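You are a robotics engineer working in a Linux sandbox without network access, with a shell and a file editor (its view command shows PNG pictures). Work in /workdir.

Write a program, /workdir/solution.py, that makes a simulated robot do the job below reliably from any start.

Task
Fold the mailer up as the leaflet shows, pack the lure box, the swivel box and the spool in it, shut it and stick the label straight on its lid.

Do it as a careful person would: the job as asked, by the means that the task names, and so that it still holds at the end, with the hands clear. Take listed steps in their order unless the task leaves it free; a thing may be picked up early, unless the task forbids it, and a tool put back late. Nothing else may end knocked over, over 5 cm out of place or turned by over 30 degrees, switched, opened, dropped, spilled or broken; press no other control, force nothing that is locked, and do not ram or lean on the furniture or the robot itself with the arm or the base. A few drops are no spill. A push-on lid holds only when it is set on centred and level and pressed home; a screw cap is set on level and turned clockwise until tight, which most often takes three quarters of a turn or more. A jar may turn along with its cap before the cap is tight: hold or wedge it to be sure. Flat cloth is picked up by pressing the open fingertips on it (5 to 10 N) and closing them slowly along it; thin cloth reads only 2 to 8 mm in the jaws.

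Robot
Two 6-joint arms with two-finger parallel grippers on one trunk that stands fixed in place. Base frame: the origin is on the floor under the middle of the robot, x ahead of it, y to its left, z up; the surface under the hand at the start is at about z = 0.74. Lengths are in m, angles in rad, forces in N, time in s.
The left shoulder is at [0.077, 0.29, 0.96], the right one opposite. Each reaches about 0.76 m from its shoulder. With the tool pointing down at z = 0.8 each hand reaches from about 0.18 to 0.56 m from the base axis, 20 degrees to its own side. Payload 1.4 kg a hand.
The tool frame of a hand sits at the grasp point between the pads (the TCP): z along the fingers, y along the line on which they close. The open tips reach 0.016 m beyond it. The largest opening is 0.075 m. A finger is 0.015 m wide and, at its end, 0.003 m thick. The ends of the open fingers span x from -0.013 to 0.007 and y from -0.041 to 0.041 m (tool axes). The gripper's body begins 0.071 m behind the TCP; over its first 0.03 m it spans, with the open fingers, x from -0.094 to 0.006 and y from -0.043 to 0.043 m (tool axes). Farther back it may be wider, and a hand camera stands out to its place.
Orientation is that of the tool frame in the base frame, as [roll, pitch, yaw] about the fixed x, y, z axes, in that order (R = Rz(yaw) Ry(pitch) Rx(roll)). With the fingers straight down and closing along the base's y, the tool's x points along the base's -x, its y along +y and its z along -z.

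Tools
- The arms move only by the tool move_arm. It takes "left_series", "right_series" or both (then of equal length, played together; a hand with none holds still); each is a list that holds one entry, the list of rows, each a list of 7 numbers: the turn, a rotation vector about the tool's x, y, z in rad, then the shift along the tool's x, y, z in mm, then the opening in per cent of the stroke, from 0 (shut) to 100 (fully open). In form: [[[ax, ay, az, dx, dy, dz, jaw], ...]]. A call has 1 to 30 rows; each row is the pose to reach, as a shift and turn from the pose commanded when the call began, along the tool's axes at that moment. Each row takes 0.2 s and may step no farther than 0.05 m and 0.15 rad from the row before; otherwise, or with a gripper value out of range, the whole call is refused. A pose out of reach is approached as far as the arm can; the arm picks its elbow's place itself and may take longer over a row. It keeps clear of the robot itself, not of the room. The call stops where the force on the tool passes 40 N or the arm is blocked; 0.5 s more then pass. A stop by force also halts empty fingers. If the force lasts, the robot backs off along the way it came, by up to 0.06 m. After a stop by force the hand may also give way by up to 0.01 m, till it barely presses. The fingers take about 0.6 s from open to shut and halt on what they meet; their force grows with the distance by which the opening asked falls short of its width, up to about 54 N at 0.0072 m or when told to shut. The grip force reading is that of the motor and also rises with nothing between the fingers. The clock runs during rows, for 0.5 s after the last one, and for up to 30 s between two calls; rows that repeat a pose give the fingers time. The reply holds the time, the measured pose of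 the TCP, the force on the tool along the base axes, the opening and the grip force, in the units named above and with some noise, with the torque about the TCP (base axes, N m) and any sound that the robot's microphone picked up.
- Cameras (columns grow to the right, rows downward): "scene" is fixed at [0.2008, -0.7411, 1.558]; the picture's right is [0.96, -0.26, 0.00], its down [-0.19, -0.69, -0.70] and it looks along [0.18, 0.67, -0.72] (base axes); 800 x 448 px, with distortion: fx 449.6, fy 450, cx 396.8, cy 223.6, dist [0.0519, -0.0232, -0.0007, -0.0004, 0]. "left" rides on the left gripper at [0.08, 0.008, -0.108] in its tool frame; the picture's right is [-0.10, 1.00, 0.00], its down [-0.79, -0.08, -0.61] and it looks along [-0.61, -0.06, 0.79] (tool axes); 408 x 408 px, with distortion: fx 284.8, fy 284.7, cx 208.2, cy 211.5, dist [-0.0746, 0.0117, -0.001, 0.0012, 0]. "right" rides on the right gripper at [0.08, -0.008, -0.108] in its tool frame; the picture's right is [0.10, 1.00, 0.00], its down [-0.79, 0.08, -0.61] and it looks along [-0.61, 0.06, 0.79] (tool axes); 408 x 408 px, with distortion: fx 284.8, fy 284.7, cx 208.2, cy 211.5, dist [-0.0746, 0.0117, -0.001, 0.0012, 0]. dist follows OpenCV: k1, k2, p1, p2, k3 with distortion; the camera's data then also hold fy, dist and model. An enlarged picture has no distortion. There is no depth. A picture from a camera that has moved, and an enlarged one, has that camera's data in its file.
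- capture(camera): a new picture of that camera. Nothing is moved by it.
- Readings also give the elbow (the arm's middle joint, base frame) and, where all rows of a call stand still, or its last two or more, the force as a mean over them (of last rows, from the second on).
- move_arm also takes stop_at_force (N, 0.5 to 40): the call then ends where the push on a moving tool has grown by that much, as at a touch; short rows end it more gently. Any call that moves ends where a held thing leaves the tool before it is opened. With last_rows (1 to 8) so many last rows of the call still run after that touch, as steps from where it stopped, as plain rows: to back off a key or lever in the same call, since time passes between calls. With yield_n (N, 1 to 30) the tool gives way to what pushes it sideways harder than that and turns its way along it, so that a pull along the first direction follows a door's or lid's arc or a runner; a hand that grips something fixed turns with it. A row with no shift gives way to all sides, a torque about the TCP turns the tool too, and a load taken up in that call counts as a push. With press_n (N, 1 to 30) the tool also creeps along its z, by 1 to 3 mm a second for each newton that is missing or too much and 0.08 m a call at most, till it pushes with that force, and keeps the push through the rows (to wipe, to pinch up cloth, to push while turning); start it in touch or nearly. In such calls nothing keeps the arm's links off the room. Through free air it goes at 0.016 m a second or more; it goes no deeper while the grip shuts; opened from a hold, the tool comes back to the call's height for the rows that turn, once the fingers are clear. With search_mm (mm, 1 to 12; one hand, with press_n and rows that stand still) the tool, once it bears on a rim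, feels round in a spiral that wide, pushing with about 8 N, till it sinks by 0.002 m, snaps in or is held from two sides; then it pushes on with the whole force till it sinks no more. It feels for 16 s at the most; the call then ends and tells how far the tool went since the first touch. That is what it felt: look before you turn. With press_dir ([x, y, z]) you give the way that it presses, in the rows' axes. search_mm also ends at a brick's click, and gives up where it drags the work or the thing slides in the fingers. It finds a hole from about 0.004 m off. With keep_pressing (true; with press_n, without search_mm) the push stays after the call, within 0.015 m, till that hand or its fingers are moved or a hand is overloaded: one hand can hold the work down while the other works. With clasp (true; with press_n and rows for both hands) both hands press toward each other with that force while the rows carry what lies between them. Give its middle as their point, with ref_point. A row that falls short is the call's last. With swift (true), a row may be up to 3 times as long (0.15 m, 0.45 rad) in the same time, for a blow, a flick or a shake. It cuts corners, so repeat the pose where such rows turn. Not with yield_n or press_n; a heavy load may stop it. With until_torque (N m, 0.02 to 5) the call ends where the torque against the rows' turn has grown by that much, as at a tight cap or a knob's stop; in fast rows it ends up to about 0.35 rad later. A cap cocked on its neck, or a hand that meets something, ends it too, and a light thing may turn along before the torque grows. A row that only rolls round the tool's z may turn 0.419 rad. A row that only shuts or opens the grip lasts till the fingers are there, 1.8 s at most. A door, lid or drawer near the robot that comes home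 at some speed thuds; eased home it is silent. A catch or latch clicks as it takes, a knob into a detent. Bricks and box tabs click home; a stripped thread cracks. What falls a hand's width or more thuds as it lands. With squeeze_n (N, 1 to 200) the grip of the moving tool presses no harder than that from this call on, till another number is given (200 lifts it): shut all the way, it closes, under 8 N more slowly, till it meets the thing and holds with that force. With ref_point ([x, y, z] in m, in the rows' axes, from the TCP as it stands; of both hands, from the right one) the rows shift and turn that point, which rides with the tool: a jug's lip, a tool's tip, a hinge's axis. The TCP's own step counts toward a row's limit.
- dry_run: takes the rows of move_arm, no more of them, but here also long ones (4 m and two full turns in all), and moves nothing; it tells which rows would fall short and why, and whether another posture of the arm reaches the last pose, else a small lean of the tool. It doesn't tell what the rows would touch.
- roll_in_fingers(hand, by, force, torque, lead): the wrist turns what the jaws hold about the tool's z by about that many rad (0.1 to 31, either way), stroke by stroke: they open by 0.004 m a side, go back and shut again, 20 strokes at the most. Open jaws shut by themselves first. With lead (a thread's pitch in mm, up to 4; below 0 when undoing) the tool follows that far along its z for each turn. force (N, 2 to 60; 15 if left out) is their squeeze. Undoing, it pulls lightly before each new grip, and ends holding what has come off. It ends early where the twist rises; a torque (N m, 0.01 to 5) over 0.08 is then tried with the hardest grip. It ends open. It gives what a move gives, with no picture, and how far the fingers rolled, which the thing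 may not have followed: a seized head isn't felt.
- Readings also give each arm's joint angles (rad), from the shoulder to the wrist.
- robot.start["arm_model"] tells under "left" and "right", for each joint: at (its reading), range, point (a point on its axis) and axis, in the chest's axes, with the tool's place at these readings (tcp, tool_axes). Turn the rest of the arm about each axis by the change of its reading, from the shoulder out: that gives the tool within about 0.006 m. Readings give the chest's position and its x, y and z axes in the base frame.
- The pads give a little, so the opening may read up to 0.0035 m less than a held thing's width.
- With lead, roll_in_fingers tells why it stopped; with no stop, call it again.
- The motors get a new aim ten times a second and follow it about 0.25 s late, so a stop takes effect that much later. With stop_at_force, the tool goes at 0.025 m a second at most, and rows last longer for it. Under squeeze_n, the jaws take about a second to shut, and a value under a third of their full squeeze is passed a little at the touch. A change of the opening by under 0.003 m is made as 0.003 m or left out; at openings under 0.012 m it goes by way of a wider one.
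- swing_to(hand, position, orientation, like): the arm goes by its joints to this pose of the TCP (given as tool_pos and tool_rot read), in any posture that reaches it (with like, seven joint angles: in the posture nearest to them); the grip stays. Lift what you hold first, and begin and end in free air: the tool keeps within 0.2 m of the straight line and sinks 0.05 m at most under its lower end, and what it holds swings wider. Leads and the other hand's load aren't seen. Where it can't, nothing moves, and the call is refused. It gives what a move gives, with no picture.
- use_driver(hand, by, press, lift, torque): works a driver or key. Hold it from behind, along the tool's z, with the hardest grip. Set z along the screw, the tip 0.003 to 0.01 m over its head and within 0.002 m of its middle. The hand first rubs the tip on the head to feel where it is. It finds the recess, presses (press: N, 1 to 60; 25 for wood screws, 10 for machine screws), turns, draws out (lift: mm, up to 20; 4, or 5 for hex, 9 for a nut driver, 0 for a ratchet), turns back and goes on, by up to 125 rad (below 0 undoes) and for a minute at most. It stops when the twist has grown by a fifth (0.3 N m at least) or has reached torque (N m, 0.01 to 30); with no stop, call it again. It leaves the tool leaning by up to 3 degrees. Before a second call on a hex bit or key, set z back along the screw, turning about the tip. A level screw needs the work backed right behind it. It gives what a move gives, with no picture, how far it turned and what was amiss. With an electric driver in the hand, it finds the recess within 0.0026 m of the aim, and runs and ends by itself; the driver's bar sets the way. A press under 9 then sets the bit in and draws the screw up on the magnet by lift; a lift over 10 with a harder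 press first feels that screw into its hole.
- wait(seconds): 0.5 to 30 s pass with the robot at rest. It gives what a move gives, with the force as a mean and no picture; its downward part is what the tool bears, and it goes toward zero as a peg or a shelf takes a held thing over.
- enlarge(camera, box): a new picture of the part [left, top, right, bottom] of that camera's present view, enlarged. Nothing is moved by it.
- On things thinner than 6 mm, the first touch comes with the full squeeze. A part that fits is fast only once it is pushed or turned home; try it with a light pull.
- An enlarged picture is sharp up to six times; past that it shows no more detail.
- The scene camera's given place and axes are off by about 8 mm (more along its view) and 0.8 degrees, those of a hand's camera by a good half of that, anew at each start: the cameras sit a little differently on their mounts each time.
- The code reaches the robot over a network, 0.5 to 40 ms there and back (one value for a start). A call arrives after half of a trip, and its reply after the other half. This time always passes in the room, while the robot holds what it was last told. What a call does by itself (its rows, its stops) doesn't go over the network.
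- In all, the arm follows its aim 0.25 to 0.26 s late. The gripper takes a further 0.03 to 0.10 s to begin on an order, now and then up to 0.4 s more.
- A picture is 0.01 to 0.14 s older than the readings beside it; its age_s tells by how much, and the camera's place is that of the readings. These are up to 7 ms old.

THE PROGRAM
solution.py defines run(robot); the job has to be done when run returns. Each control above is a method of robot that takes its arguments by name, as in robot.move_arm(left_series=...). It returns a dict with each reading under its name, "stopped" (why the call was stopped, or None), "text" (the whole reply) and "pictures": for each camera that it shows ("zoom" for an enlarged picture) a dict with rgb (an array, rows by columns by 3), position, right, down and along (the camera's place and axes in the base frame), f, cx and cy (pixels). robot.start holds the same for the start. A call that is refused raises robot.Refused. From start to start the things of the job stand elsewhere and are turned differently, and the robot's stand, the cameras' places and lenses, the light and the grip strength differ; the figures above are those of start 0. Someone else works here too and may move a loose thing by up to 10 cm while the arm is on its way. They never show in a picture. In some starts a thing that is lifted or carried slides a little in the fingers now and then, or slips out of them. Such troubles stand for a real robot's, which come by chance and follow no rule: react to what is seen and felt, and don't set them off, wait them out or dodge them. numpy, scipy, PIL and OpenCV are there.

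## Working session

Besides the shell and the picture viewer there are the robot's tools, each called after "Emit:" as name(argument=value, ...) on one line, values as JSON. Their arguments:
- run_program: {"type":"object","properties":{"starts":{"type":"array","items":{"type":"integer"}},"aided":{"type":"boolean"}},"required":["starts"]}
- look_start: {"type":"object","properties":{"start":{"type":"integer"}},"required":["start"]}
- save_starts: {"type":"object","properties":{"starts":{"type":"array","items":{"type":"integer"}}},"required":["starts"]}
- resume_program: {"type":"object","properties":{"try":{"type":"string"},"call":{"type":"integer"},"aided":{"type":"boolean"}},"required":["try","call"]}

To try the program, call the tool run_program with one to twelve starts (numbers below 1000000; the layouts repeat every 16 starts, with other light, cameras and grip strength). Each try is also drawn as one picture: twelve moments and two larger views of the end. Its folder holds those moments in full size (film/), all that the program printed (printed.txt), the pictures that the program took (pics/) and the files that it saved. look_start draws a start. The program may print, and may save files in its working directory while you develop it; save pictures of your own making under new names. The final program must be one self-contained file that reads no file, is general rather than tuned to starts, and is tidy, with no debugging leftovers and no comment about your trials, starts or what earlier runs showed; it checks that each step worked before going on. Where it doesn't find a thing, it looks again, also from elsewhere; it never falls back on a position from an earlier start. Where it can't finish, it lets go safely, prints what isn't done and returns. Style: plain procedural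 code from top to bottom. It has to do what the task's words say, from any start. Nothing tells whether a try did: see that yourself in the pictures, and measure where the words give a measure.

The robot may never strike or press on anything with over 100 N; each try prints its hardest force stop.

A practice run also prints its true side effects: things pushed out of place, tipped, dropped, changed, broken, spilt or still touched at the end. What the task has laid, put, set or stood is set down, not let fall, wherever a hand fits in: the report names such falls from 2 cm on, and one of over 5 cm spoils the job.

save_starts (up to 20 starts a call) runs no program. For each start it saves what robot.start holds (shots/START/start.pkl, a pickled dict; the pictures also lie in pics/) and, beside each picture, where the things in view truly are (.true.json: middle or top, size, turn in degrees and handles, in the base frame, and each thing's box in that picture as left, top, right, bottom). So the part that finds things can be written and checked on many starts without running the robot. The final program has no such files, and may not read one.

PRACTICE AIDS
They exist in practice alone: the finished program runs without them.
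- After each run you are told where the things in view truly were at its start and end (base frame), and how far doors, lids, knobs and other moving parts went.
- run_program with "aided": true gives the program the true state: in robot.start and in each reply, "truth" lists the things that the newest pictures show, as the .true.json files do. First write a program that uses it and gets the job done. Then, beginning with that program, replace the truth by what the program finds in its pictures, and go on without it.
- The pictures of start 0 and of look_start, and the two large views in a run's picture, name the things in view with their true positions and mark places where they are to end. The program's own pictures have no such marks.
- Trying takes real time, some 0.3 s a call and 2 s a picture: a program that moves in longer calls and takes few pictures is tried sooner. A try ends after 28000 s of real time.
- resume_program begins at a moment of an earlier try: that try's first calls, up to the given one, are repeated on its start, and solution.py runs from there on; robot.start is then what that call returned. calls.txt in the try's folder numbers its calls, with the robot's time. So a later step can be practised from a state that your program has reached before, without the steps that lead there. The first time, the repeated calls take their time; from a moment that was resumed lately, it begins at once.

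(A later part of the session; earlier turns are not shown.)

```bash
cd /workdir; cat src/10_arm.py
```

```text
import numpy as np
import cv2
from scipy.optimize import least_squares
from scipy.spatial.transform import Rotation as Rot

TABLE = 0.74
HANDS = ('left', 'right')
SIDE = {'left': 1, 'right': -1}
OTHER = {'left': 'right', 'right': 'left'}
UP = np.array([0, 0, 1.0])

S = {}      # what the program knows so far: readings, calibration, places


class Failed(Exception):
    """A step did not work and cannot be put right."""


# ---------------------------------------------------------------- poses

def unit(v):
    return np.asarray(v, float) / np.linalg.norm(v)


def turn(axis, angle):
    """Rotation matrix about x, y or z (0, 1, 2); angle in rad."""
    c, s = np.cos(angle), np.sin(angle)
    i, j = (axis + 1) % 3, (axis + 2) % 3
    R = np.eye(3)
    R[i, i], R[i, j], R[j, i], R[j, j] = c, -s, s, c
    return R


def frame(p=(0, 0, 0), R=np.eye(3)):
    T = np.eye(4)
    T[:3, :3], T[:3, 3] = R, p
    return T


def small(v):
    """The pose of a rotation vector followed by a shift."""
    return frame(v[3:6], cv2.Rodrigues(np.array(v[:3], float))[0])


def flat(x, y, yaw, z=TABLE):
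    return frame([x, y, z], turn(2, yaw))


def inv(T):
    return frame(-T[:3, :3].T @ T[:3, 3], T[:3, :3].T)


def put(T, X):
    return np.asarray(X) @ T[:3, :3].T + T[:3, 3]


def shifted(T, d):
    return frame(T[:3, 3] + d, T[:3, :3])


def rotvec(R):
    return Rot.from_matrix(R[:3, :3]).as_rotvec()


def yaw_of(T):
    return np.arctan2(T[1, 0], T[0, 0])


def wrap(a, period=2 * np.pi):
    return (a + period / 2) % period - period / 2


# ---------------------------------------------------------------- arms
# A hand's pose is that of its fingertips' middle, with the tool's axes.

TO_TIP = frame([0, 0, 0.016])
WRIST_TO_TIP = np.array([0.044, 0, 0.1823])
TOOL_AT_ZERO = np.array([[0, 0, 1.0], [0, 1, 0], [-1, 0, 0]])
LIMITS = np.array([[-2.5, 2.5], [-1.536, 2.059], [0.45, 3.054], [-1.536, 1.536], [0.035, 3.107], [-2.059, 2.059]])
PLAY = np.radians(0.1)
STIFFNESS = np.array([80, 80, 80, 12, 12, 12.0])     # N m per rad
# The corners of the open gripper and of its camera.
HULL = np.array([[x, s * y, z] for s in (-1, 1) for x, y, z in [
    (0.006, 0.041, 0), (-0.006, 0.041, 0), (0.008, 0.06, -0.086), (-0.097, 0.06, -0.076),
    (-0.1, 0.045, -0.126), (0.1, 0.025, -0.116), (0.1, 0.025, -0.146)]])


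def forward(h, q):
    s = SIDE[h]
    R = turn(2, -s * q[0])
    p = np.array([0.06, 0.3 * s, 0.96]) + R @ [0.02, 0, 0]
    for angle, link in ((q[1], [0, 0, 0.264]), (q[2] - np.pi / 2, [0.245, 0, 0.06]), (q[3], [0.074, 0, 0])):
        R = R @ turn(1, angle)
        p = p + R @ link
    R = R @ turn(2, s * (q[4] - np.pi / 2)) @ turn(0, -s * q[5]) @ TOOL_AT_ZERO
    return frame(p + R @ WRIST_TO_TIP, R)


def joints_for(h, T):
    """The joint angles for a pose; beyond its reach the elbow comes out stretched."""
    s = SIDE[h]
    w = T[:3, 3] - T[:3, :3] @ WRIST_TO_TIP - [0.06, 0.3 * s, 0.96]
    swing = np.arctan2(w[1], w[0])
    M = turn(2, -swing) @ T[:3, :3] @ TOOL_AT_ZERO.T
    pitch = wrap(np.arctan2(-M[2, 0], M[0, 0]) - np.pi / 2) + np.pi / 2
    x, z = np.hypot(w[0], w[1]) - 0.02 - 0.074 * np.cos(pitch), w[2] + 0.074 * np.sin(pitch)
    upper, fore = 0.264, np.hypot(0.245, 0.06)
    bend = np.arccos(np.clip((x * x + z * z - upper ** 2 - fore ** 2) / (2 * upper * fore), -1, 1))
    shoulder = np.arctan2(x, z) - np.arctan2(fore * np.sin(bend), upper + fore * np.cos(bend))
    elbow = bend + np.arctan2(0.06, 0.245)
    return np.array([-s * swing, shoulder, elbow, pitch - shoulder - elbow + np.pi / 2,
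                     np.pi / 2 + s * np.arcsin(np.clip(M[1, 0], -1, 1)), -s * np.arctan2(-M[1, 2], M[1, 1])])


def room(h, T):
    """How far (rad) the tightest joint is from its end at this pose."""
    q = joints_for(h, T) - S['offset'][h]
    return min((q - LIMITS[:, 0]).min(), (LIMITS[:, 1] - q).min())


def read_pose(h):
    r = S['reply']
    return frame(r[h + '_tool_pos'], Rot.from_euler('xyz', r[h + '_tool_rot']).as_matrix()) @ TO_TIP


def hand(h):
    """Where the hand truly is, by its calibrated readings."""
    return forward(h, joints_for(h, read_pose(h)) + S['offset'][h] - PLAY * S['way'][h])


def note(reply):
    for h in HANDS:
        moved = np.delete(np.array(reply[h + '_joint angles']) - S['reply'][h + '_joint angles'], 2)
        S['way'][h] = np.clip(S['way'][h] + moved / 0.004, -1, 1)
    S['reply'] = reply


def trailing(q, sense):
    """How far the joints' friction holds them behind their orders when they turn in these senses."""
    pitch = q[1] + q[2] + q[3] - np.pi / 2
    load = 8.85 * np.sin(q[1]) + 4.82 + 0.87 * np.cos(pitch)
    friction = [0.41, 0.38 + 0.1 * load, 0.89, 0.63 + 0.66 * abs(np.cos(pitch) * np.sin(q[4])),
                0.72 + 0.455 * abs(np.sin(pitch) * np.cos(q[4])), 0.65]
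    return np.radians(sense * friction - [0, 0.02 * load, 0.12, 0.08, 0.06, 0])


def sag(h, q, force):
    """How far the joints give when the fingertips push with this force."""
    tip = forward(h, q)[:3, 3]
    return np.array([(forward(h, q + 1e-4 * e)[:3, 3] - tip) @ force for e in np.eye(6)]) / 1e-4 / STIFFNESS


def orders_for(h, poses, push):
    """The joint orders that take the hand through the poses. The push is one to end with, or one for each pose."""
    if push.ndim == 1:
        push = np.linspace(S['push'][h], push, len(poses) + 1)[1:]
    orders, last, give = [], joints_for(h, S['aim'][h]), sag(h, joints_for(h, S['aim'][h]), S['push'][h])
    for k, T in enumerate(poses):
        q, force = joints_for(h, T), push[min(k, len(push) - 1)]
        before, give = give, sag(h, q, force) if force.any() else np.zeros(6)
        S['sense'][h] = np.clip(S['sense'][h] + (q - last + give - before) / 0.002, -1, 1)
        orders.append(q - S['offset'][h] + trailing(q, S['sense'][h]) + give + S['trim'][h])
        last = q
    S['aim'][h], S['push'][h] = poses[-1], push[-1]
    return orders


def rows_needed(h, a, b):
    poses = [forward(h, a + (b - a) * k / 4) @ inv(TO_TIP) for k in range(5)]
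    steps = [inv(A) @ B for A, B in zip(poses, poses[1:])]
    return int(4 * max(max(np.linalg.norm(D[:3, 3]) / 0.04, np.linalg.norm(rotvec(D)) / 0.135) for D in steps)) + 1


def play(paths, jaw=None, push=None, **options):
    """Run the hands through their lists of poses, a pose a row. False if that was cut short."""
    S['jaw'].update(jaw or {})
    count = max(len(p) for p in paths.values())
    orders = {h: [S['order'][h]] + orders_for(h, (list(p) + [p[-1]] * count)[:count],
                                              np.array((push or {}).get(h, S['push'][h]), float))
              for h, p in paths.items()}
    rows = []
    for k in range(count):
        n = max(rows_needed(h, *q[k:k + 2]) for h, q in orders.items())
        rows += [{h: q[k] + (q[k + 1] - q[k]) * i / n for h, q in orders.items()} for i in range(1, n + 1)]
    for first in range(0, len(rows), 30):
        series = {}
        for h in paths:
            start = TO_TIP @ inv(forward(h, S['order'][h]))
            steps = [start @ forward(h, row[h]) @ inv(TO_TIP) for row in rows[first:first + 30]]
            series[h + '_series'] = [[[*map(float, rotvec(D)), *map(float, 1000 * D[:3, 3]), float(S['jaw'][h])]
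                                      for D in steps]]
            S['order'][h] = rows[first:first + 30][-1][h]
        note(S['robot'].move_arm(**series, **options))
        if S['reply']['stopped'] or 'out of reach' in S['reply']['text']:
            for h in paths:
                sync(h)
            return False
    return True


def sync(h):
    """Make the hand's order, and our record of it, the place where it is."""
    T = read_pose(h) @ inv(TO_TIP)
    try:
        note(S['robot'].swing_to(hand=h, position=T[:3, 3].tolist(),
                                 orientation=Rot.from_matrix(T[:3, :3]).as_euler('xyz').tolist()))
    except S['robot'].Refused:
        pass
    S['order'][h], S['aim'][h] = joints_for(h, T @ TO_TIP), hand(h)
    S['sense'][h], S['trim'][h], S['push'][h] = np.zeros(6), np.zeros(6), np.zeros(3)


def line(A, B, step=0.02, swing=0.09):
    """Poses on the straight way from A (left out) to B."""
    v, d = rotvec(inv(A) @ B), B[:3, 3] - A[:3, 3]
    n = int(max(1, np.ceil(np.linalg.norm(d) / step), np.ceil(np.linalg.norm(v) / swing)))
    return [frame(A[:3, 3] + d * k / n, A[:3, :3] @ cv2.Rodrigues(v * k / n)[0]) for k in range(1, n + 1)]


def lines(A, stops, step=0.02, swing=0.09):
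    return [T for a, b in zip([A] + list(stops), stops) for T in line(a, b, step, swing)]


def arc(h, A, B):
    """Poses on the way from A (left out) to B along which the joints turn evenly."""
    a, b = joints_for(h, A), joints_for(h, B)
    coarse = [forward(h, a + (b - a) * k / 8) for k in range(9)]
    n = 8 * max(max(np.linalg.norm(P[:3, 3] - Q[:3, 3]) / 0.024, np.linalg.norm(rotvec(inv(P) @ Q)) / 0.11)
                for P, Q in zip(coarse, coarse[1:]))
    n = int(max(n, np.abs(b - a).max() / 0.11)) + 1
    return [forward(h, a + (b - a) * k / n) for k in range(1, n + 1)]


def move(h, *stops, step=0.02, jaw=None, push=None, rest=0, **options):
    """Move one hand in straight lines through the stops."""
    path = lines(S['aim'][h], stops, step)
    return play({h: path + path[-1:] * rest}, None if jaw is None else {h: jaw},
                None if push is None else {h: push}, **options)


def grip(h, jaw, **options):
    """Set the opening (per cent) and return the width that is reached."""
    play({h: [S['aim'][h]] * 5}, {h: jaw}, **options)
    return S['reply'][h + '_grip_width']


def begin(robot):
    S.update(robot=robot, reply=robot.start)
    for key in ('offset', 'way', 'sense', 'trim'):
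        S[key] = {h: np.zeros(6) for h in HANDS}
    S['push'] = {h: np.zeros(3) for h in HANDS}
    S['aim'] = {h: read_pose(h) for h in HANDS}
    S['order'] = {h: joints_for(h, read_pose(h)) for h in HANDS}
    S['jaw'] = {h: 100 for h in HANDS}
    S['mount'] = {h: MOUNT[h] for h in HANDS}
    S['scene'] = np.eye(4)


def pointing(p, heading, lean, roll=0):
    """A hand at p, leaning its fingers by `lean` degrees from straight down toward `heading`.
    At roll 0 the fingers' straight edges and the camera are on the side it leans away from."""
    heading, lean, roll = np.radians([heading, lean, roll])
    return frame(p, turn(2, heading) @ turn(1, -lean) @ turn(2, roll) @ np.diag([-1.0, 1, -1]))


def parked(h):
    return pointing([0.27, 0.44 * SIDE[h], 0.93], 34 * SIDE[h], 0)
```

```bash
cd /workdir; cat src/40_model.py src/50_moves.py dev/w1.py dev/e20.py
```

```text
# ---------------------------------------------------------------- the mailer as hinged panels
# Sides are -1 (the mailer's left) and 1. A crease is (parent panel, distance from the origin, outward direction).

CREASES = {'front': ('floor', 0.0475, (0, -1, 0)), 'back': ('floor', 0.0475, (0, 1, 0)),
           'lid': ('back', 0.1205, (0, 1, 0)), 'tuck': ('lid', 0.2124, (0, 1, 0))}
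for s in (-1, 1):
    CREASES.update({('front ear', s): ('front', 0.0898, (s, 0, 0)), ('back ear', s): ('back', 0.0898, (s, 0, 0)),
                    ('outer', s): ('floor', 0.0932, (s, 0, 0)), ('top', s): (('outer', s), 0.1664, (s, 0, 0)),
                    ('inner', s): (('top', s), 0.1731, (s, 0, 0)), ('wing', s): ('lid', 0.082, (s, 0, 0))})


def panel(name, angles):
    """The move that takes a panel from the flat blank to its place at these crease angles (degrees)."""
    if name == 'floor':
        return np.eye(4)
    parent, distance, outward = CREASES[name]
    pivot = distance * np.array(outward) + [0, 0, CARD / 2]
    R = cv2.Rodrigues(np.cross(outward, UP) * np.radians(angles.get(name, 0)))[0]
    return panel(parent, angles) @ frame(pivot - R @ pivot, R)


# ---------------------------------------------------------------- moves in the mailer's frame (mm, degrees, N)

def at(p, heading, lean, roll=0, tilt=0):
    """Like pointing(), in the mailer's frame; tilt leans the fingers further, to the left of the heading."""
    heading, lean, tilt, roll = np.radians([heading, lean, tilt, roll])
    R = turn(2, heading) @ turn(1, -lean) @ turn(0, tilt) @ turn(2, roll) @ np.diag([-1.0, 1, -1])
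    return S['box'] @ frame(np.array(p) / 1000, R)


def where(h):
    return 1000 * put(inv(S['box']), hand(h)[:3, 3])


def along(force):
    return np.asarray(force, float) @ S['box'][:3, :3].T


def raised(T, mm):
    return shifted(T, UP * mm / 1000)


def hold(h, T, force=18):
    """Come down with shut fingers and keep pressing."""
    move(h, raised(T, 25), raised(T, 6), T, jaw=0)
    move(h, T, push=-force * UP, rest=2)


def let_go(h, mm=30):
    move(h, S['aim'][h], push=np.zeros(3), rest=1)
    move(h, raised(S['aim'][h], mm))


def follow(h, poses, forces=None, rest=1):
    return play({h: list(poses) + [poses[-1]] * rest}, push=None if forces is None else {h: along(forces)})


def swing(hinge, out, angle, radius, off=0):
    """A point of a flap that lies along `out` when flat: `radius` from its hinge, `off` to its inner side."""
    c, s = np.cos(np.radians(angle)), np.sin(np.radians(angle))
    return np.asarray(hinge) + (radius * c - off * s) * np.asarray(out) + (radius * s + off * c) * UP


def travel(h, *stops, jaw=None):
    """Go through free air, from stop to stop."""
    path = [T for A, B in zip((S['aim'][h],) + stops, stops) for T in arc(h, A, B)]
    return play({h: path}, None if jaw is None else {h: jaw})


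def aside(h):
    """Out of the other hand's way, above the mailer's flaps."""
    x, y = S['box'][:2, 3]
    return pointing([x - 0.07, y + 0.26 * SIDE[h], 0.9], -12 * SIDE[h], 5)


def peel(h, hinge, heading, radius, top, lift, bear):
    """Raise a flat flap: one open finger bears on its edge, low down, and carries it up by friction."""
    out = -np.array([np.cos(np.radians(heading)), np.sin(np.radians(heading)), 0])
    roll = 90 if out[0] < -0.5 else -90
    finger = frame([0, 0.0375 * np.sign(roll), 0])

    def pose(angle, beyond=0, above=0):
        return at(swing(hinge, out, angle, radius + beyond) + above * UP, heading, 10, roll) @ inv(finger)

    def miss(angle):
        return 1000 * (inv(S['box'])[:3, :3] @ (hand(h) @ finger - pose(angle) @ finger)[:3, 3])

    travel(h, pose(0, 8, 45), jaw=100)
    move(h, pose(0, 8, 8), rest=1)
    move(h, pose(0, 8, -3), step=0.003, rest=1)
    hinge = hinge + miss(0)[2] * UP
    move(h, pose(0, 8), push=-3 * UP)
    move(h, pose(0), step=0.002, push=along(-bear * out - 3 * UP), rest=2)
    print('  bears', miss(0), hinge[2])
    angles = np.r_[np.arange(0, 12, 60 / radius), np.arange(12, top + 0.1, 2.5)]
    follow(h, [pose(a) for a in angles],
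           [swing(0, out, a, -bear, np.interp(a, [0, 200 / radius, 14], [-3, lift / 4, lift])) for a in angles])
    print('  top', miss(angles[-1]))
    return pose
FRONT,BACK,OUT=np.array([-45,-47.5,0]),np.array([-45,47.5,0]),np.array([0,-1.0,0])
def lid_pose(t):
    psi,gam=np.radians([np.interp(t,[24,40,60,75,90,110,130,175],v) for v in([28,18,3,-8,-15,-16,-12,0],[32,25,15,8,0,-10,-22,-42])])
    Rp=panel('back',{'back':t}); u=np.array([np.cos(gam)*np.cos(psi),np.cos(gam)*np.sin(psi),-np.sin(gam)]); x=unit(np.cross(u,UP))
    r=np.interp(t,[90,140,175],[190,175,160])
    tip=np.array([-77.4,47.5+r,0])/1000+np.interp(t,[60,120],[0.016,0.03])*u; tip[2]=min(tip[2],0)-0.004 if gam>0 else -0.005
    return S['box']@Rp@frame(tip,np.c_[x,np.cross(u,x),u]@turn(2,np.radians(np.interp(t,[80,130,175],[0,-42,-78]))))
def bend(name,most): S['angles'][name]=max(S['angles'].get(name,0),0.58*(most-15))
def first_bends():
    H=at([20,72,2],178,38,0); travel('right',raised(H,40)); hold('right',H,18)
    pose=peel('left',BACK+[25,0,0],90,168,57,1.9,3.5); see('V','left'); snap('V')
    follow('left',[pose(t) for t in range(54,20,-4)],np.zeros(3)); move('left',pose(21,15)); bend('back',57); a=see('V free','left')['back']
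    let_go('right',40); travel('right',aside('right')); see('V alone','left'); mark('V'); front_pinch(a)
def front_pinch(a):
    e=swing(BACK*[0,1,0],OUT,a,168)
    G=lambda p,l:at(p,90,l,-90); d=np.array([0,np.sin(np.radians(30)),-np.cos(np.radians(30))])
    g=e+24*d+[0,-4,0]
    move('left',G(e+[0,-20,8],20),G(g+[0,-12,-6],26),jaw=70); snap('fork'); move('left',G(g,28),jaw=0,rest=4); see('pinched','left'); print(S['reply']['left_grip_width']); snap('pinched')
    move('left',G(swing(FRONT*[0,1,0],OUT,62,48),26),push=-5*UP,rest=2,step=0.008); see('bent','left'); snap('bent'); bend('front',60)
    move('left',S['aim']['left'],push=np.zeros(3),jaw=70,rest=4); move("left",G([0,-100,25],20),G([0,-115,75],10),step=0.01); see('let go','left',True); mark('P')
def back_wall():
    H=at([40,-25,2],105,40,90); travel('left',aside('left'),jaw=0); travel('right',raised(H,80))
    hold('right',H,18); a=see('floor held','right',True)['back']
    T=lid_pose(a-2); travel('left',raised(T@frame([0,0,-0.09]),30)); move('left',T@frame([0,0,-0.03]),T,step=0.01); snap('under')
    def F(t): return swing(0,-OUT,t,-np.interp(t,[100,130,175],[0,1.0,0]),np.interp(t,[a,a+25],[0,1.7]))
    ts=np.arange(a,126,4); S['angles']['back']=125; follow('left',[lid_pose(t) for t in ts],[F(t) for t in ts]); see('126','right'); snap('126')
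    let_go('right',8); move('right',shifted(S['aim']['right'],along([0.15,-0.01,0.03]))); see('unheld','right')
    ts=np.arange(128,173,4); S['angles']['back']=170; follow('left',[lid_pose(t) for t in ts],[F(t) for t in ts]); see('172'); snap('172')
    S['angles']['back']=90; follow('left',[lid_pose(t) for t in range(170,80,-5)],np.zeros(3)); move('left',S['aim']['left']@frame([0,0,-0.11])); see('back free','scene',True)
    travel('left',aside('left')); mark('B')
def front_wall():
    a=see('now')['front']
    P=lambda t,r=60,o=-4:at(swing(FRONT+[5,0,1.5],OUT,t,r,o),90,15,-90,-28)
    E=lambda t,o=0:at(swing(FRONT+[5,0,1.5],OUT,t,73)+[0,o,-15],90,15,-90,-28)
    H=at([58,12,2],168,30,10); move('right',raised(S['aim']['right'],60)); travel('right',shifted(H,along([0.02,-0.035,0.07])))
    move('right',shifted(H,along([0,-0.012,0.03]))); hold('right',H,22); travel('left',raised(E(a,-16),60))
    move('left',E(a,-14),E(a,-2),step=0.008); move('left',E(a,-2),push=along([0,3,0]),rest=1)
    ts=np.arange(a,119,4); S['angles']['front']=118; follow('left',[E(t,-2) if t<70 else P(t) for t in ts],[swing(0,OUT,t,-np.interp(t,[30,60,100,120],[4,1,1,3]),np.interp(t,[a,a+25],[0,4.5])) for t in ts]); see('118'); snap('118')
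    let_go('right',10); move('right',shifted(S['aim']['right'],along([0.08,0,0.07]))); see('unheld')
    ts=np.arange(120,176,4); S['angles']['front']=175; follow('left',[P(t,56) for t in ts],[swing(0,OUT,t,-np.interp(t,[120,160],[3,0]),5.5) for t in ts]); see('175'); snap('175')
    S['angles']['front']=90; follow('left',[P(t) for t in range(170,70,-6)],np.zeros(3)); move('left',raised(S['aim']['left'],60)); see('front free','scene',True); snap('walls'); mark('F')
def run(robot):
    def body():
        resume(robot,'/workdir/runs/026_start0/state_std.pkl'); S['angles']={}
        play({h:arc(h,S['aim'][h],aside(h)) for h in HANDS})
        first_bends(); back_wall(); front_wall()
    guarded(body,700)
```

```bash
cd /workdir; cat dev/dbg.py dev/chk.py dev/mock.py
```

```text
# ======================= development only
import signal, pickle, time, os, sys, json, traceback
np.set_printoptions(precision=1, suppress=True, linewidth=170)
LOG=[]
class Spy:
    def __init__(s, robot, n=0): s.r=robot; s.start=robot.start; s.Refused=robot.Refused; s.n=n; s.truth={}; s.eat(robot.start)
    def eat(s,r):
        s.fresh=set()
        for t in r.get('truth',[]): s.truth[t['name']]=t; s.fresh.add(t['name'])
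    def __getattr__(s,name):
        def f(**k):
            r=getattr(s.r,name)(**k); s.n+=1; s.eat(r)
            LOG.append(dict(n=s.n,name=name,args={a:b for a,b in k.items() if 'series' not in a},r={a:b for a,b in r.items() if a!='pictures'},order={h:S['order'][h].copy() for h in HANDS},aim={h:S['aim'][h].copy() for h in HANDS},pics=r.get('pictures')))
            odd=[x for x in r['text'].split('\n') if 'reach' in x or 'sound' in x or 'heard' in x]
            if r.get('stopped') or odd: print('  !',s.n,r.get('stopped'),odd)
            return r
        return f
SHORT={'front wall':'F','back wall':'B','lid':'Lid','tuck flap':'Tuck'}
for a,b in (('left','l'),('right','r')):
    SHORT.update({a+' front ear':b+'fe',a+' back ear':b+'be',a+' outer wall':b+'O',a+' wall top':b+'T',a+' inner wall':b+'I',a+' lid wing':b+'W'})
def true_box():
    m=S['robot'].truth['mailer']; return flat(*m['centre'][:2],np.radians(m['yaw']))
def say(tag):
    R=S['robot']; m=R.truth.get('mailer')
    s=' '.join(f"{v}{'' if 'mailer '+k in R.fresh else '~'}={R.truth['mailer '+k]['now']:.0f}" for k,v in SHORT.items() if 'mailer '+k in R.truth and abs(R.truth['mailer '+k]['now'])>0.7)
    print(f"[{R.n}] {tag}:",(f"M({m['centre'][0]*1000:.0f},{m['centre'][1]*1000:.0f},{m['centre'][2]*1000:.0f},y{m['yaw']:.0f},t{m['tilt']})" if m else ''),s)
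def lag(h): 
    M=S.get('box',np.eye(4)); return (M[:3,:3].T@(hand(h)[:3,3]-S['aim'][h][:3,3])*1000).round(1)
def snap(name,r=0.17,c=None):
    if 'sc' not in S: S['sc']=picture('scene')
    p=S['sc']; c=S['box'][:3,3]+[0,0,0.04] if c is None else c; u=project(p,c); w=r*p['f']/np.linalg.norm(c-p['T'][:3,3])
    z=picture('scene',[max(0,u[0]-w*1.5),max(0,u[1]-w*.85),min(799,u[0]+w*1.5),min(447,u[1]+w*.85)])
    cv2.imwrite(f"s{S['robot'].n:03d}_{name}.png",z['rgb'][...,::-1]); return z
def mark(name):
    pickle.dump(dict(n=S['robot'].n,truth=S['robot'].truth,S={k:v for k,v in S.items() if k!='robot'}),open(f'state_{name}.pkl','wb')); print('== mark',name,S['robot'].n)
def resume(robot,path):
    d=pickle.load(open(path,'rb')); S.update(d['S']); S['robot']=Spy(robot,d['n']); S['robot'].truth={**d['truth'],**S['robot'].truth}
def guarded(body,seconds):
    def ring(*a): raise TimeoutError('watchdog')
    signal.signal(signal.SIGALRM,ring); signal.alarm(seconds)
    try: body()
    except Exception: traceback.print_exc(file=sys.stdout)
    finally:
        signal.alarm(0); pickle.dump(LOG,open('log.pkl','wb'))
def force(h): return (S['box'][:3,:3].T@S['reply'][h+'_contact_force']).round(1)
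def start_cal(robot):
    begin(Spy(robot)); M=true_box()
    play({h:arc(h,S['aim'][h],parked(h)) for h in HANDS})
    print('res',calibrate(M),len(S['fits']),S['places'])
    mark('cal')
KEYS={'front':'front wall','back':'back wall','lid':'lid','tuck':'tuck flap'}
for s_,n_ in ((-1,'left'),(1,'right')):
    KEYS.update({('front ear',s_):n_+' front ear',('back ear',s_):n_+' back ear',('outer',s_):n_+' outer wall',('top',s_):n_+' wall top',('inner',s_):n_+' inner wall',('wing',s_):n_+' lid wing'})
def true_angles():
    t=S['robot'].truth; return {k:t['mailer '+v]['now'] for k,v in KEYS.items() if 'mailer '+v in t}
def pt(name,p,a): return put(panel(name,a),np.array(p)/1000)*1000
def dry(paths):
    ser={}
    for h,p in paths.items():
        st=TO_TIP@inv(forward(h,S['order'][h])); 
        ser[h+'_series']=[[[*map(float,rotvec(D)),*map(float,1000*D[:3,3]),float(S['jaw'][h])] for D in [st@T@inv(TO_TIP) for T in p]]]
    return S['robot'].r.dry_run(**ser)['text']
def two(p,heading,lean,side,roll,off=(0,0,0)):
    """lean toward heading, then lean by side (deg) toward heading+90"""
    R=turn(2,np.radians(heading))@turn(1,-np.radians(lean))@turn(0,np.radians(side))@turn(2,np.radians(roll))@np.diag([-1.0,1,-1])
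    return S['box']@frame(np.array(p)/1000,R)@frame(-np.array(off)/1000)
def both(stops,step=0.02,rest=1,**k):
    paths={h:[] for h in stops}; cur={h:S['aim'][h] for h in stops}
    for i in range(len(next(iter(stops.values())))):
        n=max(len(line(cur[h],stops[h][i],step)) for h in stops)
        for h in stops:
            A,B=cur[h],stops[h][i]; v,d=rotvec(inv(A)@B),B[:3,3]-A[:3,3]
            paths[h]+=[frame(A[:3,3]+d*j/n,A[:3,:3]@cv2.Rodrigues(v*j/n)[0]) for j in range(1,n+1)]; cur[h]=B
    return play({h:p+p[-1:]*rest for h,p in paths.items()},**k)
def rebox(): picture('scene'); S['box']=shifted(true_box(),[-0.003,-0.0035,0])

def see(tag,cam='scene',box=False):
    picture(cam); say(tag); a=true_angles()
    if box: S['box']=shifted(true_box(),[-0.003,-0.0035,0])
    return a
# offline clearance tool: exec after src files
import glob
for f_ in sorted(glob.glob('/workdir/src/[1-8]*.py')): exec(open(f_).read())
exec(open('/workdir/dev/dbg.py').read())
from scipy.spatial import ConvexHull
S['offset']={h:np.zeros(6) for h in HANDS}
S['box']=flat(0.42,0.02,-np.pi/2)
def rect(x0,x1,y0,y1): return [(x0,y0),(x1,y0),(x1,y1),(x0,y1)]
POLY={'floor':rect(-93.2,93.2,-47.5,47.5),'front':rect(-89.8,89.8,-120.5,-47.5),'back':rect(-89.8,89.8,47.5,120.5),'lid':rect(-82,82,120.5,212.4),
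 'tuck':[(-77.4,212.4),(77.4,212.4),(77.4,262),(60,280),(-60,280),(-77.4,262)]}
ear=[(89.8,51),(133.2,53),(133.2,102.5),(108.6,117.3),(89.8,118.7)]
for s in (-1,1):
    for n,p in (('back ear',ear),('front ear',[(x,-y) for x,y in ear]),('outer',rect(93.2,166.4,-49,49)),('top',rect(166.4,173.1,-44.7,44.7)),('inner',[(173.1,-44.7),(244.2,-41.7),(244.2,41.7),(173.1,44.7)]),
      ('wing',[(82,122),(92.1,124.6),(113.9,133.3),(138.2,153.7),(146,163),(146,183.5),(82,206.3)])): POLY[(n,s)]=[(s*x,y) for x,y in p]
def _pts(p):
    p=np.array(p,float); e=[a+(b-a)*t for a,b in zip(p,np.roll(p,-1,0)) for t in np.arange(0,1,2/np.linalg.norm(b-a))]
    g=np.mgrid[p[:,0].min():p[:,0].max():4,p[:,1].min():p[:,1].max():4].reshape(2,-1).T; E=ConvexHull(p).equations
    return np.c_[(q:=np.vstack([e,g[(g@E[:,:2].T+E[:,2]).max(1)<0]])),np.full(len(q),1.5)]/1000
PTS={k:_pts(p) for k,p in POLY.items()}
def box_(x0,x1,y0,y1,z0,z1): return [(x,y,z) for x in(x0,x1) for y in(y0,y1) for z in(z0,z1)]
def parts(jaw):
    w=jaw*.375; P={}
    for s in(-1,1):
        P['f%+d'%s]=[(x,s*(w+t),z) for z,x0,th in((0,-6,2.5),(-29,-39,6.5)) for x in(x0,6) for t in(0,th)]
        P['F%+d'%s]=[(x,s*(w+t),z) for z,x0,th in((-29,-39,6.5),(-76,-94,22),(-87,-94,22)) for x in(x0,6) for t in(0,th)]
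    P['body']=box_(-96,7,-44,44,-126,-87); P['motor']=box_(-80,-8,-36,36,-215,-126); P['cam']=box_(58,103,-25,25,-150,-112); P['brk']=box_(0,70,-18,18,-145,-122)
    return {k:np.array(v)/1000 for k,v in P.items()}
_E={}
def eqs(jaw):
    j=round(jaw)
    if j not in _E: _E[j]={k:(v,np.unique(ConvexHull(v).equations.round(6),axis=0)) for k,v in parts(j).items()}
    return _E[j]
def nm(k): return k if isinstance(k,str) else k[0].replace(' ','_')+'%+d'%k[1]
def gaps(T,jaw,ang,lim=8,M=None):
    M=S['box'] if M is None else M; out={}
    for k,p in PTS.items():
        q=put(inv(T)@M@panel(k,ang),p)
        d={n:(q@E[:,:3].T+E[:,3]).max(1).min()*1000-1.5 for n,(v,E) in eqs(jaw).items()}; n=min(d,key=d.get)
        if d[n]<lim: out[nm(k)]=f'{n}:{d[n]:.0f}'
    return out
def check(h,T,jaw,ang,tag='',lim=8,other=None,M=None):
    q=joints_for(h,T); m=np.minimum(q-LIMITS[:,0],LIMITS[:,1]-q); V={k:put(T,v[0]) for k,v in eqs(jaw).items()}
    hi=np.vstack([v for k,v in V.items() if k[0]!='f']); al=np.vstack(list(V.values())); mid=al[np.abs(al[:,1])<0.42]
    s=f'{tag} {h[0]} room {np.degrees(m.min()):.0f}(j{m.argmin()+1}) z{(hi[:,2].min()-TABLE)*1000:.0f} x{mid[:,0].min()*1000 if len(mid) else 999:.0f}'
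    if other is not None: s+=' apart %.0f'%(apart_(T,other)*1000)
    print(s,' '.join(f'{k}={v}' for k,v in gaps(T,jaw,ang,lim,M).items()))
def apart_(A,B):
    f=lambda T:put(T,np.array([[-.044,0,-.182],[-.044,0,-.10],[.085,0,-.125]])); a,b=f(A),f(B)
    D=np.linalg.norm(a[:,None]-b[None],axis=2)-np.array([[.15,.13,.11],[.13,.13,.11],[.11,.11,.07]])
    return D.min()
PLACES=((0.41,0.05),(0.46,-0.03),(0.46,0.06))
def search(h,tips,states,others=(),jaw=0,ignore=(),heads=range(0,360,15),leans=(0,10,20,30,40,50,58),rolls=range(-180,180,30),top=6):
    """states: list of (angles, move of the blank); others: poses of other hand in mailer frame"""
    out=[]; B=S['box']; S['box']=np.eye(4); Ms=[flat(x,y,-np.pi/2) for x,y in PLACES]
    V0=np.vstack([v[0] for k,v in eqs(jaw).items() if k[0]!='f'])
    for p in tips:
      for hd in heads:
        for lean in leans:
          for roll in rolls:
            T=at(p,hd,lean,roll); V=put(T,V0)
            if V[:,2].min()<0.012 or put(Ms[0],V)[:,0].min()<0.19: continue
            r=np.degrees(min(room(h,M@T) for M in Ms))
            if r<8: continue
            a=min([apart_(T,O)*1000 for O in others]+[99])
            if a<-5: continue
            g=min([float(v.split(':')[1]) for ang,M in states for k,v in gaps(T,jaw,ang,20,M).items() if k not in ignore]+[20])
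            out.append((min(g,r*0.8,a+10),g,round(r),round(a),tuple(p),hd,lean,roll))
    S['box']=B
    for o in sorted(out,reverse=True)[:top]: print('  score %.0f gap %.0f room %d apart %d'%o[:4],*o[4:])
# python3 dev/mock.py file... 'code' : runs the sequence without physics, prints clearance trouble
import sys,inspect
exec(open('/workdir/dev/chk.py').read())
for f_ in sys.argv[1:-1]: exec(compile(open(f_).read(),f_,'exec'))
class R_: 
    n=0
    def wait(s,**k): return {}
def play(paths,jaw=None,push=None,**o):
    S['jaw'].update(jaw or {}); n=max(len(p) for p in paths.values()); bad={}; S['rows']+=n+2.5
    st=inspect.stack(); fn=[f.function for f in st]; free='travel' in fn
    for k in range(n):
        for h,p in paths.items(): S['aim'][h]=p[min(k,len(p)-1)]
        for h in paths:
            T=S['aim'][h]; q=joints_for(h,T); m=np.degrees(np.minimum(q-LIMITS[:,0],LIMITS[:,1]-q))
            V={k_:put(T,v[0]) for k_,v in eqs(S['jaw'][h]).items()}; hi=np.vstack([v for k_,v in V.items() if k_[0]!='f']); al=np.vstack(list(V.values())); al=al[np.abs(al[:,1])<0.42]
            c={f'room{m.argmin()+1}':(m.min(),7),'table':((hi[:,2].min()-TABLE)*1000,12),'body':(al[:,0].min()*1000 if len(al) else 999,178),'apart':(apart_(T,S['aim'][OTHER[h]])*1000,-13)}
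            if (free and k%2==0) or (k==n-1 and VERB):
                for a,b in gaps(T,S['jaw'][h],S['angles'],9 if free else 4).items():
                    if free or b[0]!='f': c[a+'='+b.split(':')[0]+('(trav)' if free else '')]=(float(b.split(':')[1]),9)
            for a,(v,lim) in c.items():
                if v<lim: bad[h[0]+' '+a]=min(v,bad.get(h[0]+' '+a,999))
    if bad: print('  ',[f'{f.function}:{f.lineno}' for f in st[1:] if f.filename!='<string>' and f.function!='<module>'][:2],' '.join(f'{a}:{v:.0f}' for a,v in bad.items()))
    return True
def hand(h): return S['aim'][h]
def see(tag,cam='scene',box=False,**k): return dict(S['angles'])
def snap(*a,**k): pass
def mark(*a): pass
_print=print
def print(*a,**k):
    if a and a[0]=='  ' or a and str(a[0]).startswith('#'): _print(*a,**k)
VERB=True
for x,y in PLACES:
    S.update(box=flat(x,y,-np.pi/2),jaw={h:0 for h in HANDS},angles={},robot=R_(),rows=0,reply={h+'_grip_width':0.003 for h in HANDS}); S['aim']={h:aside(h) for h in HANDS}
    print('#',x,y); exec(sys.argv[-1]); VERB=False
print('# seconds',S['rows']*0.2)
```

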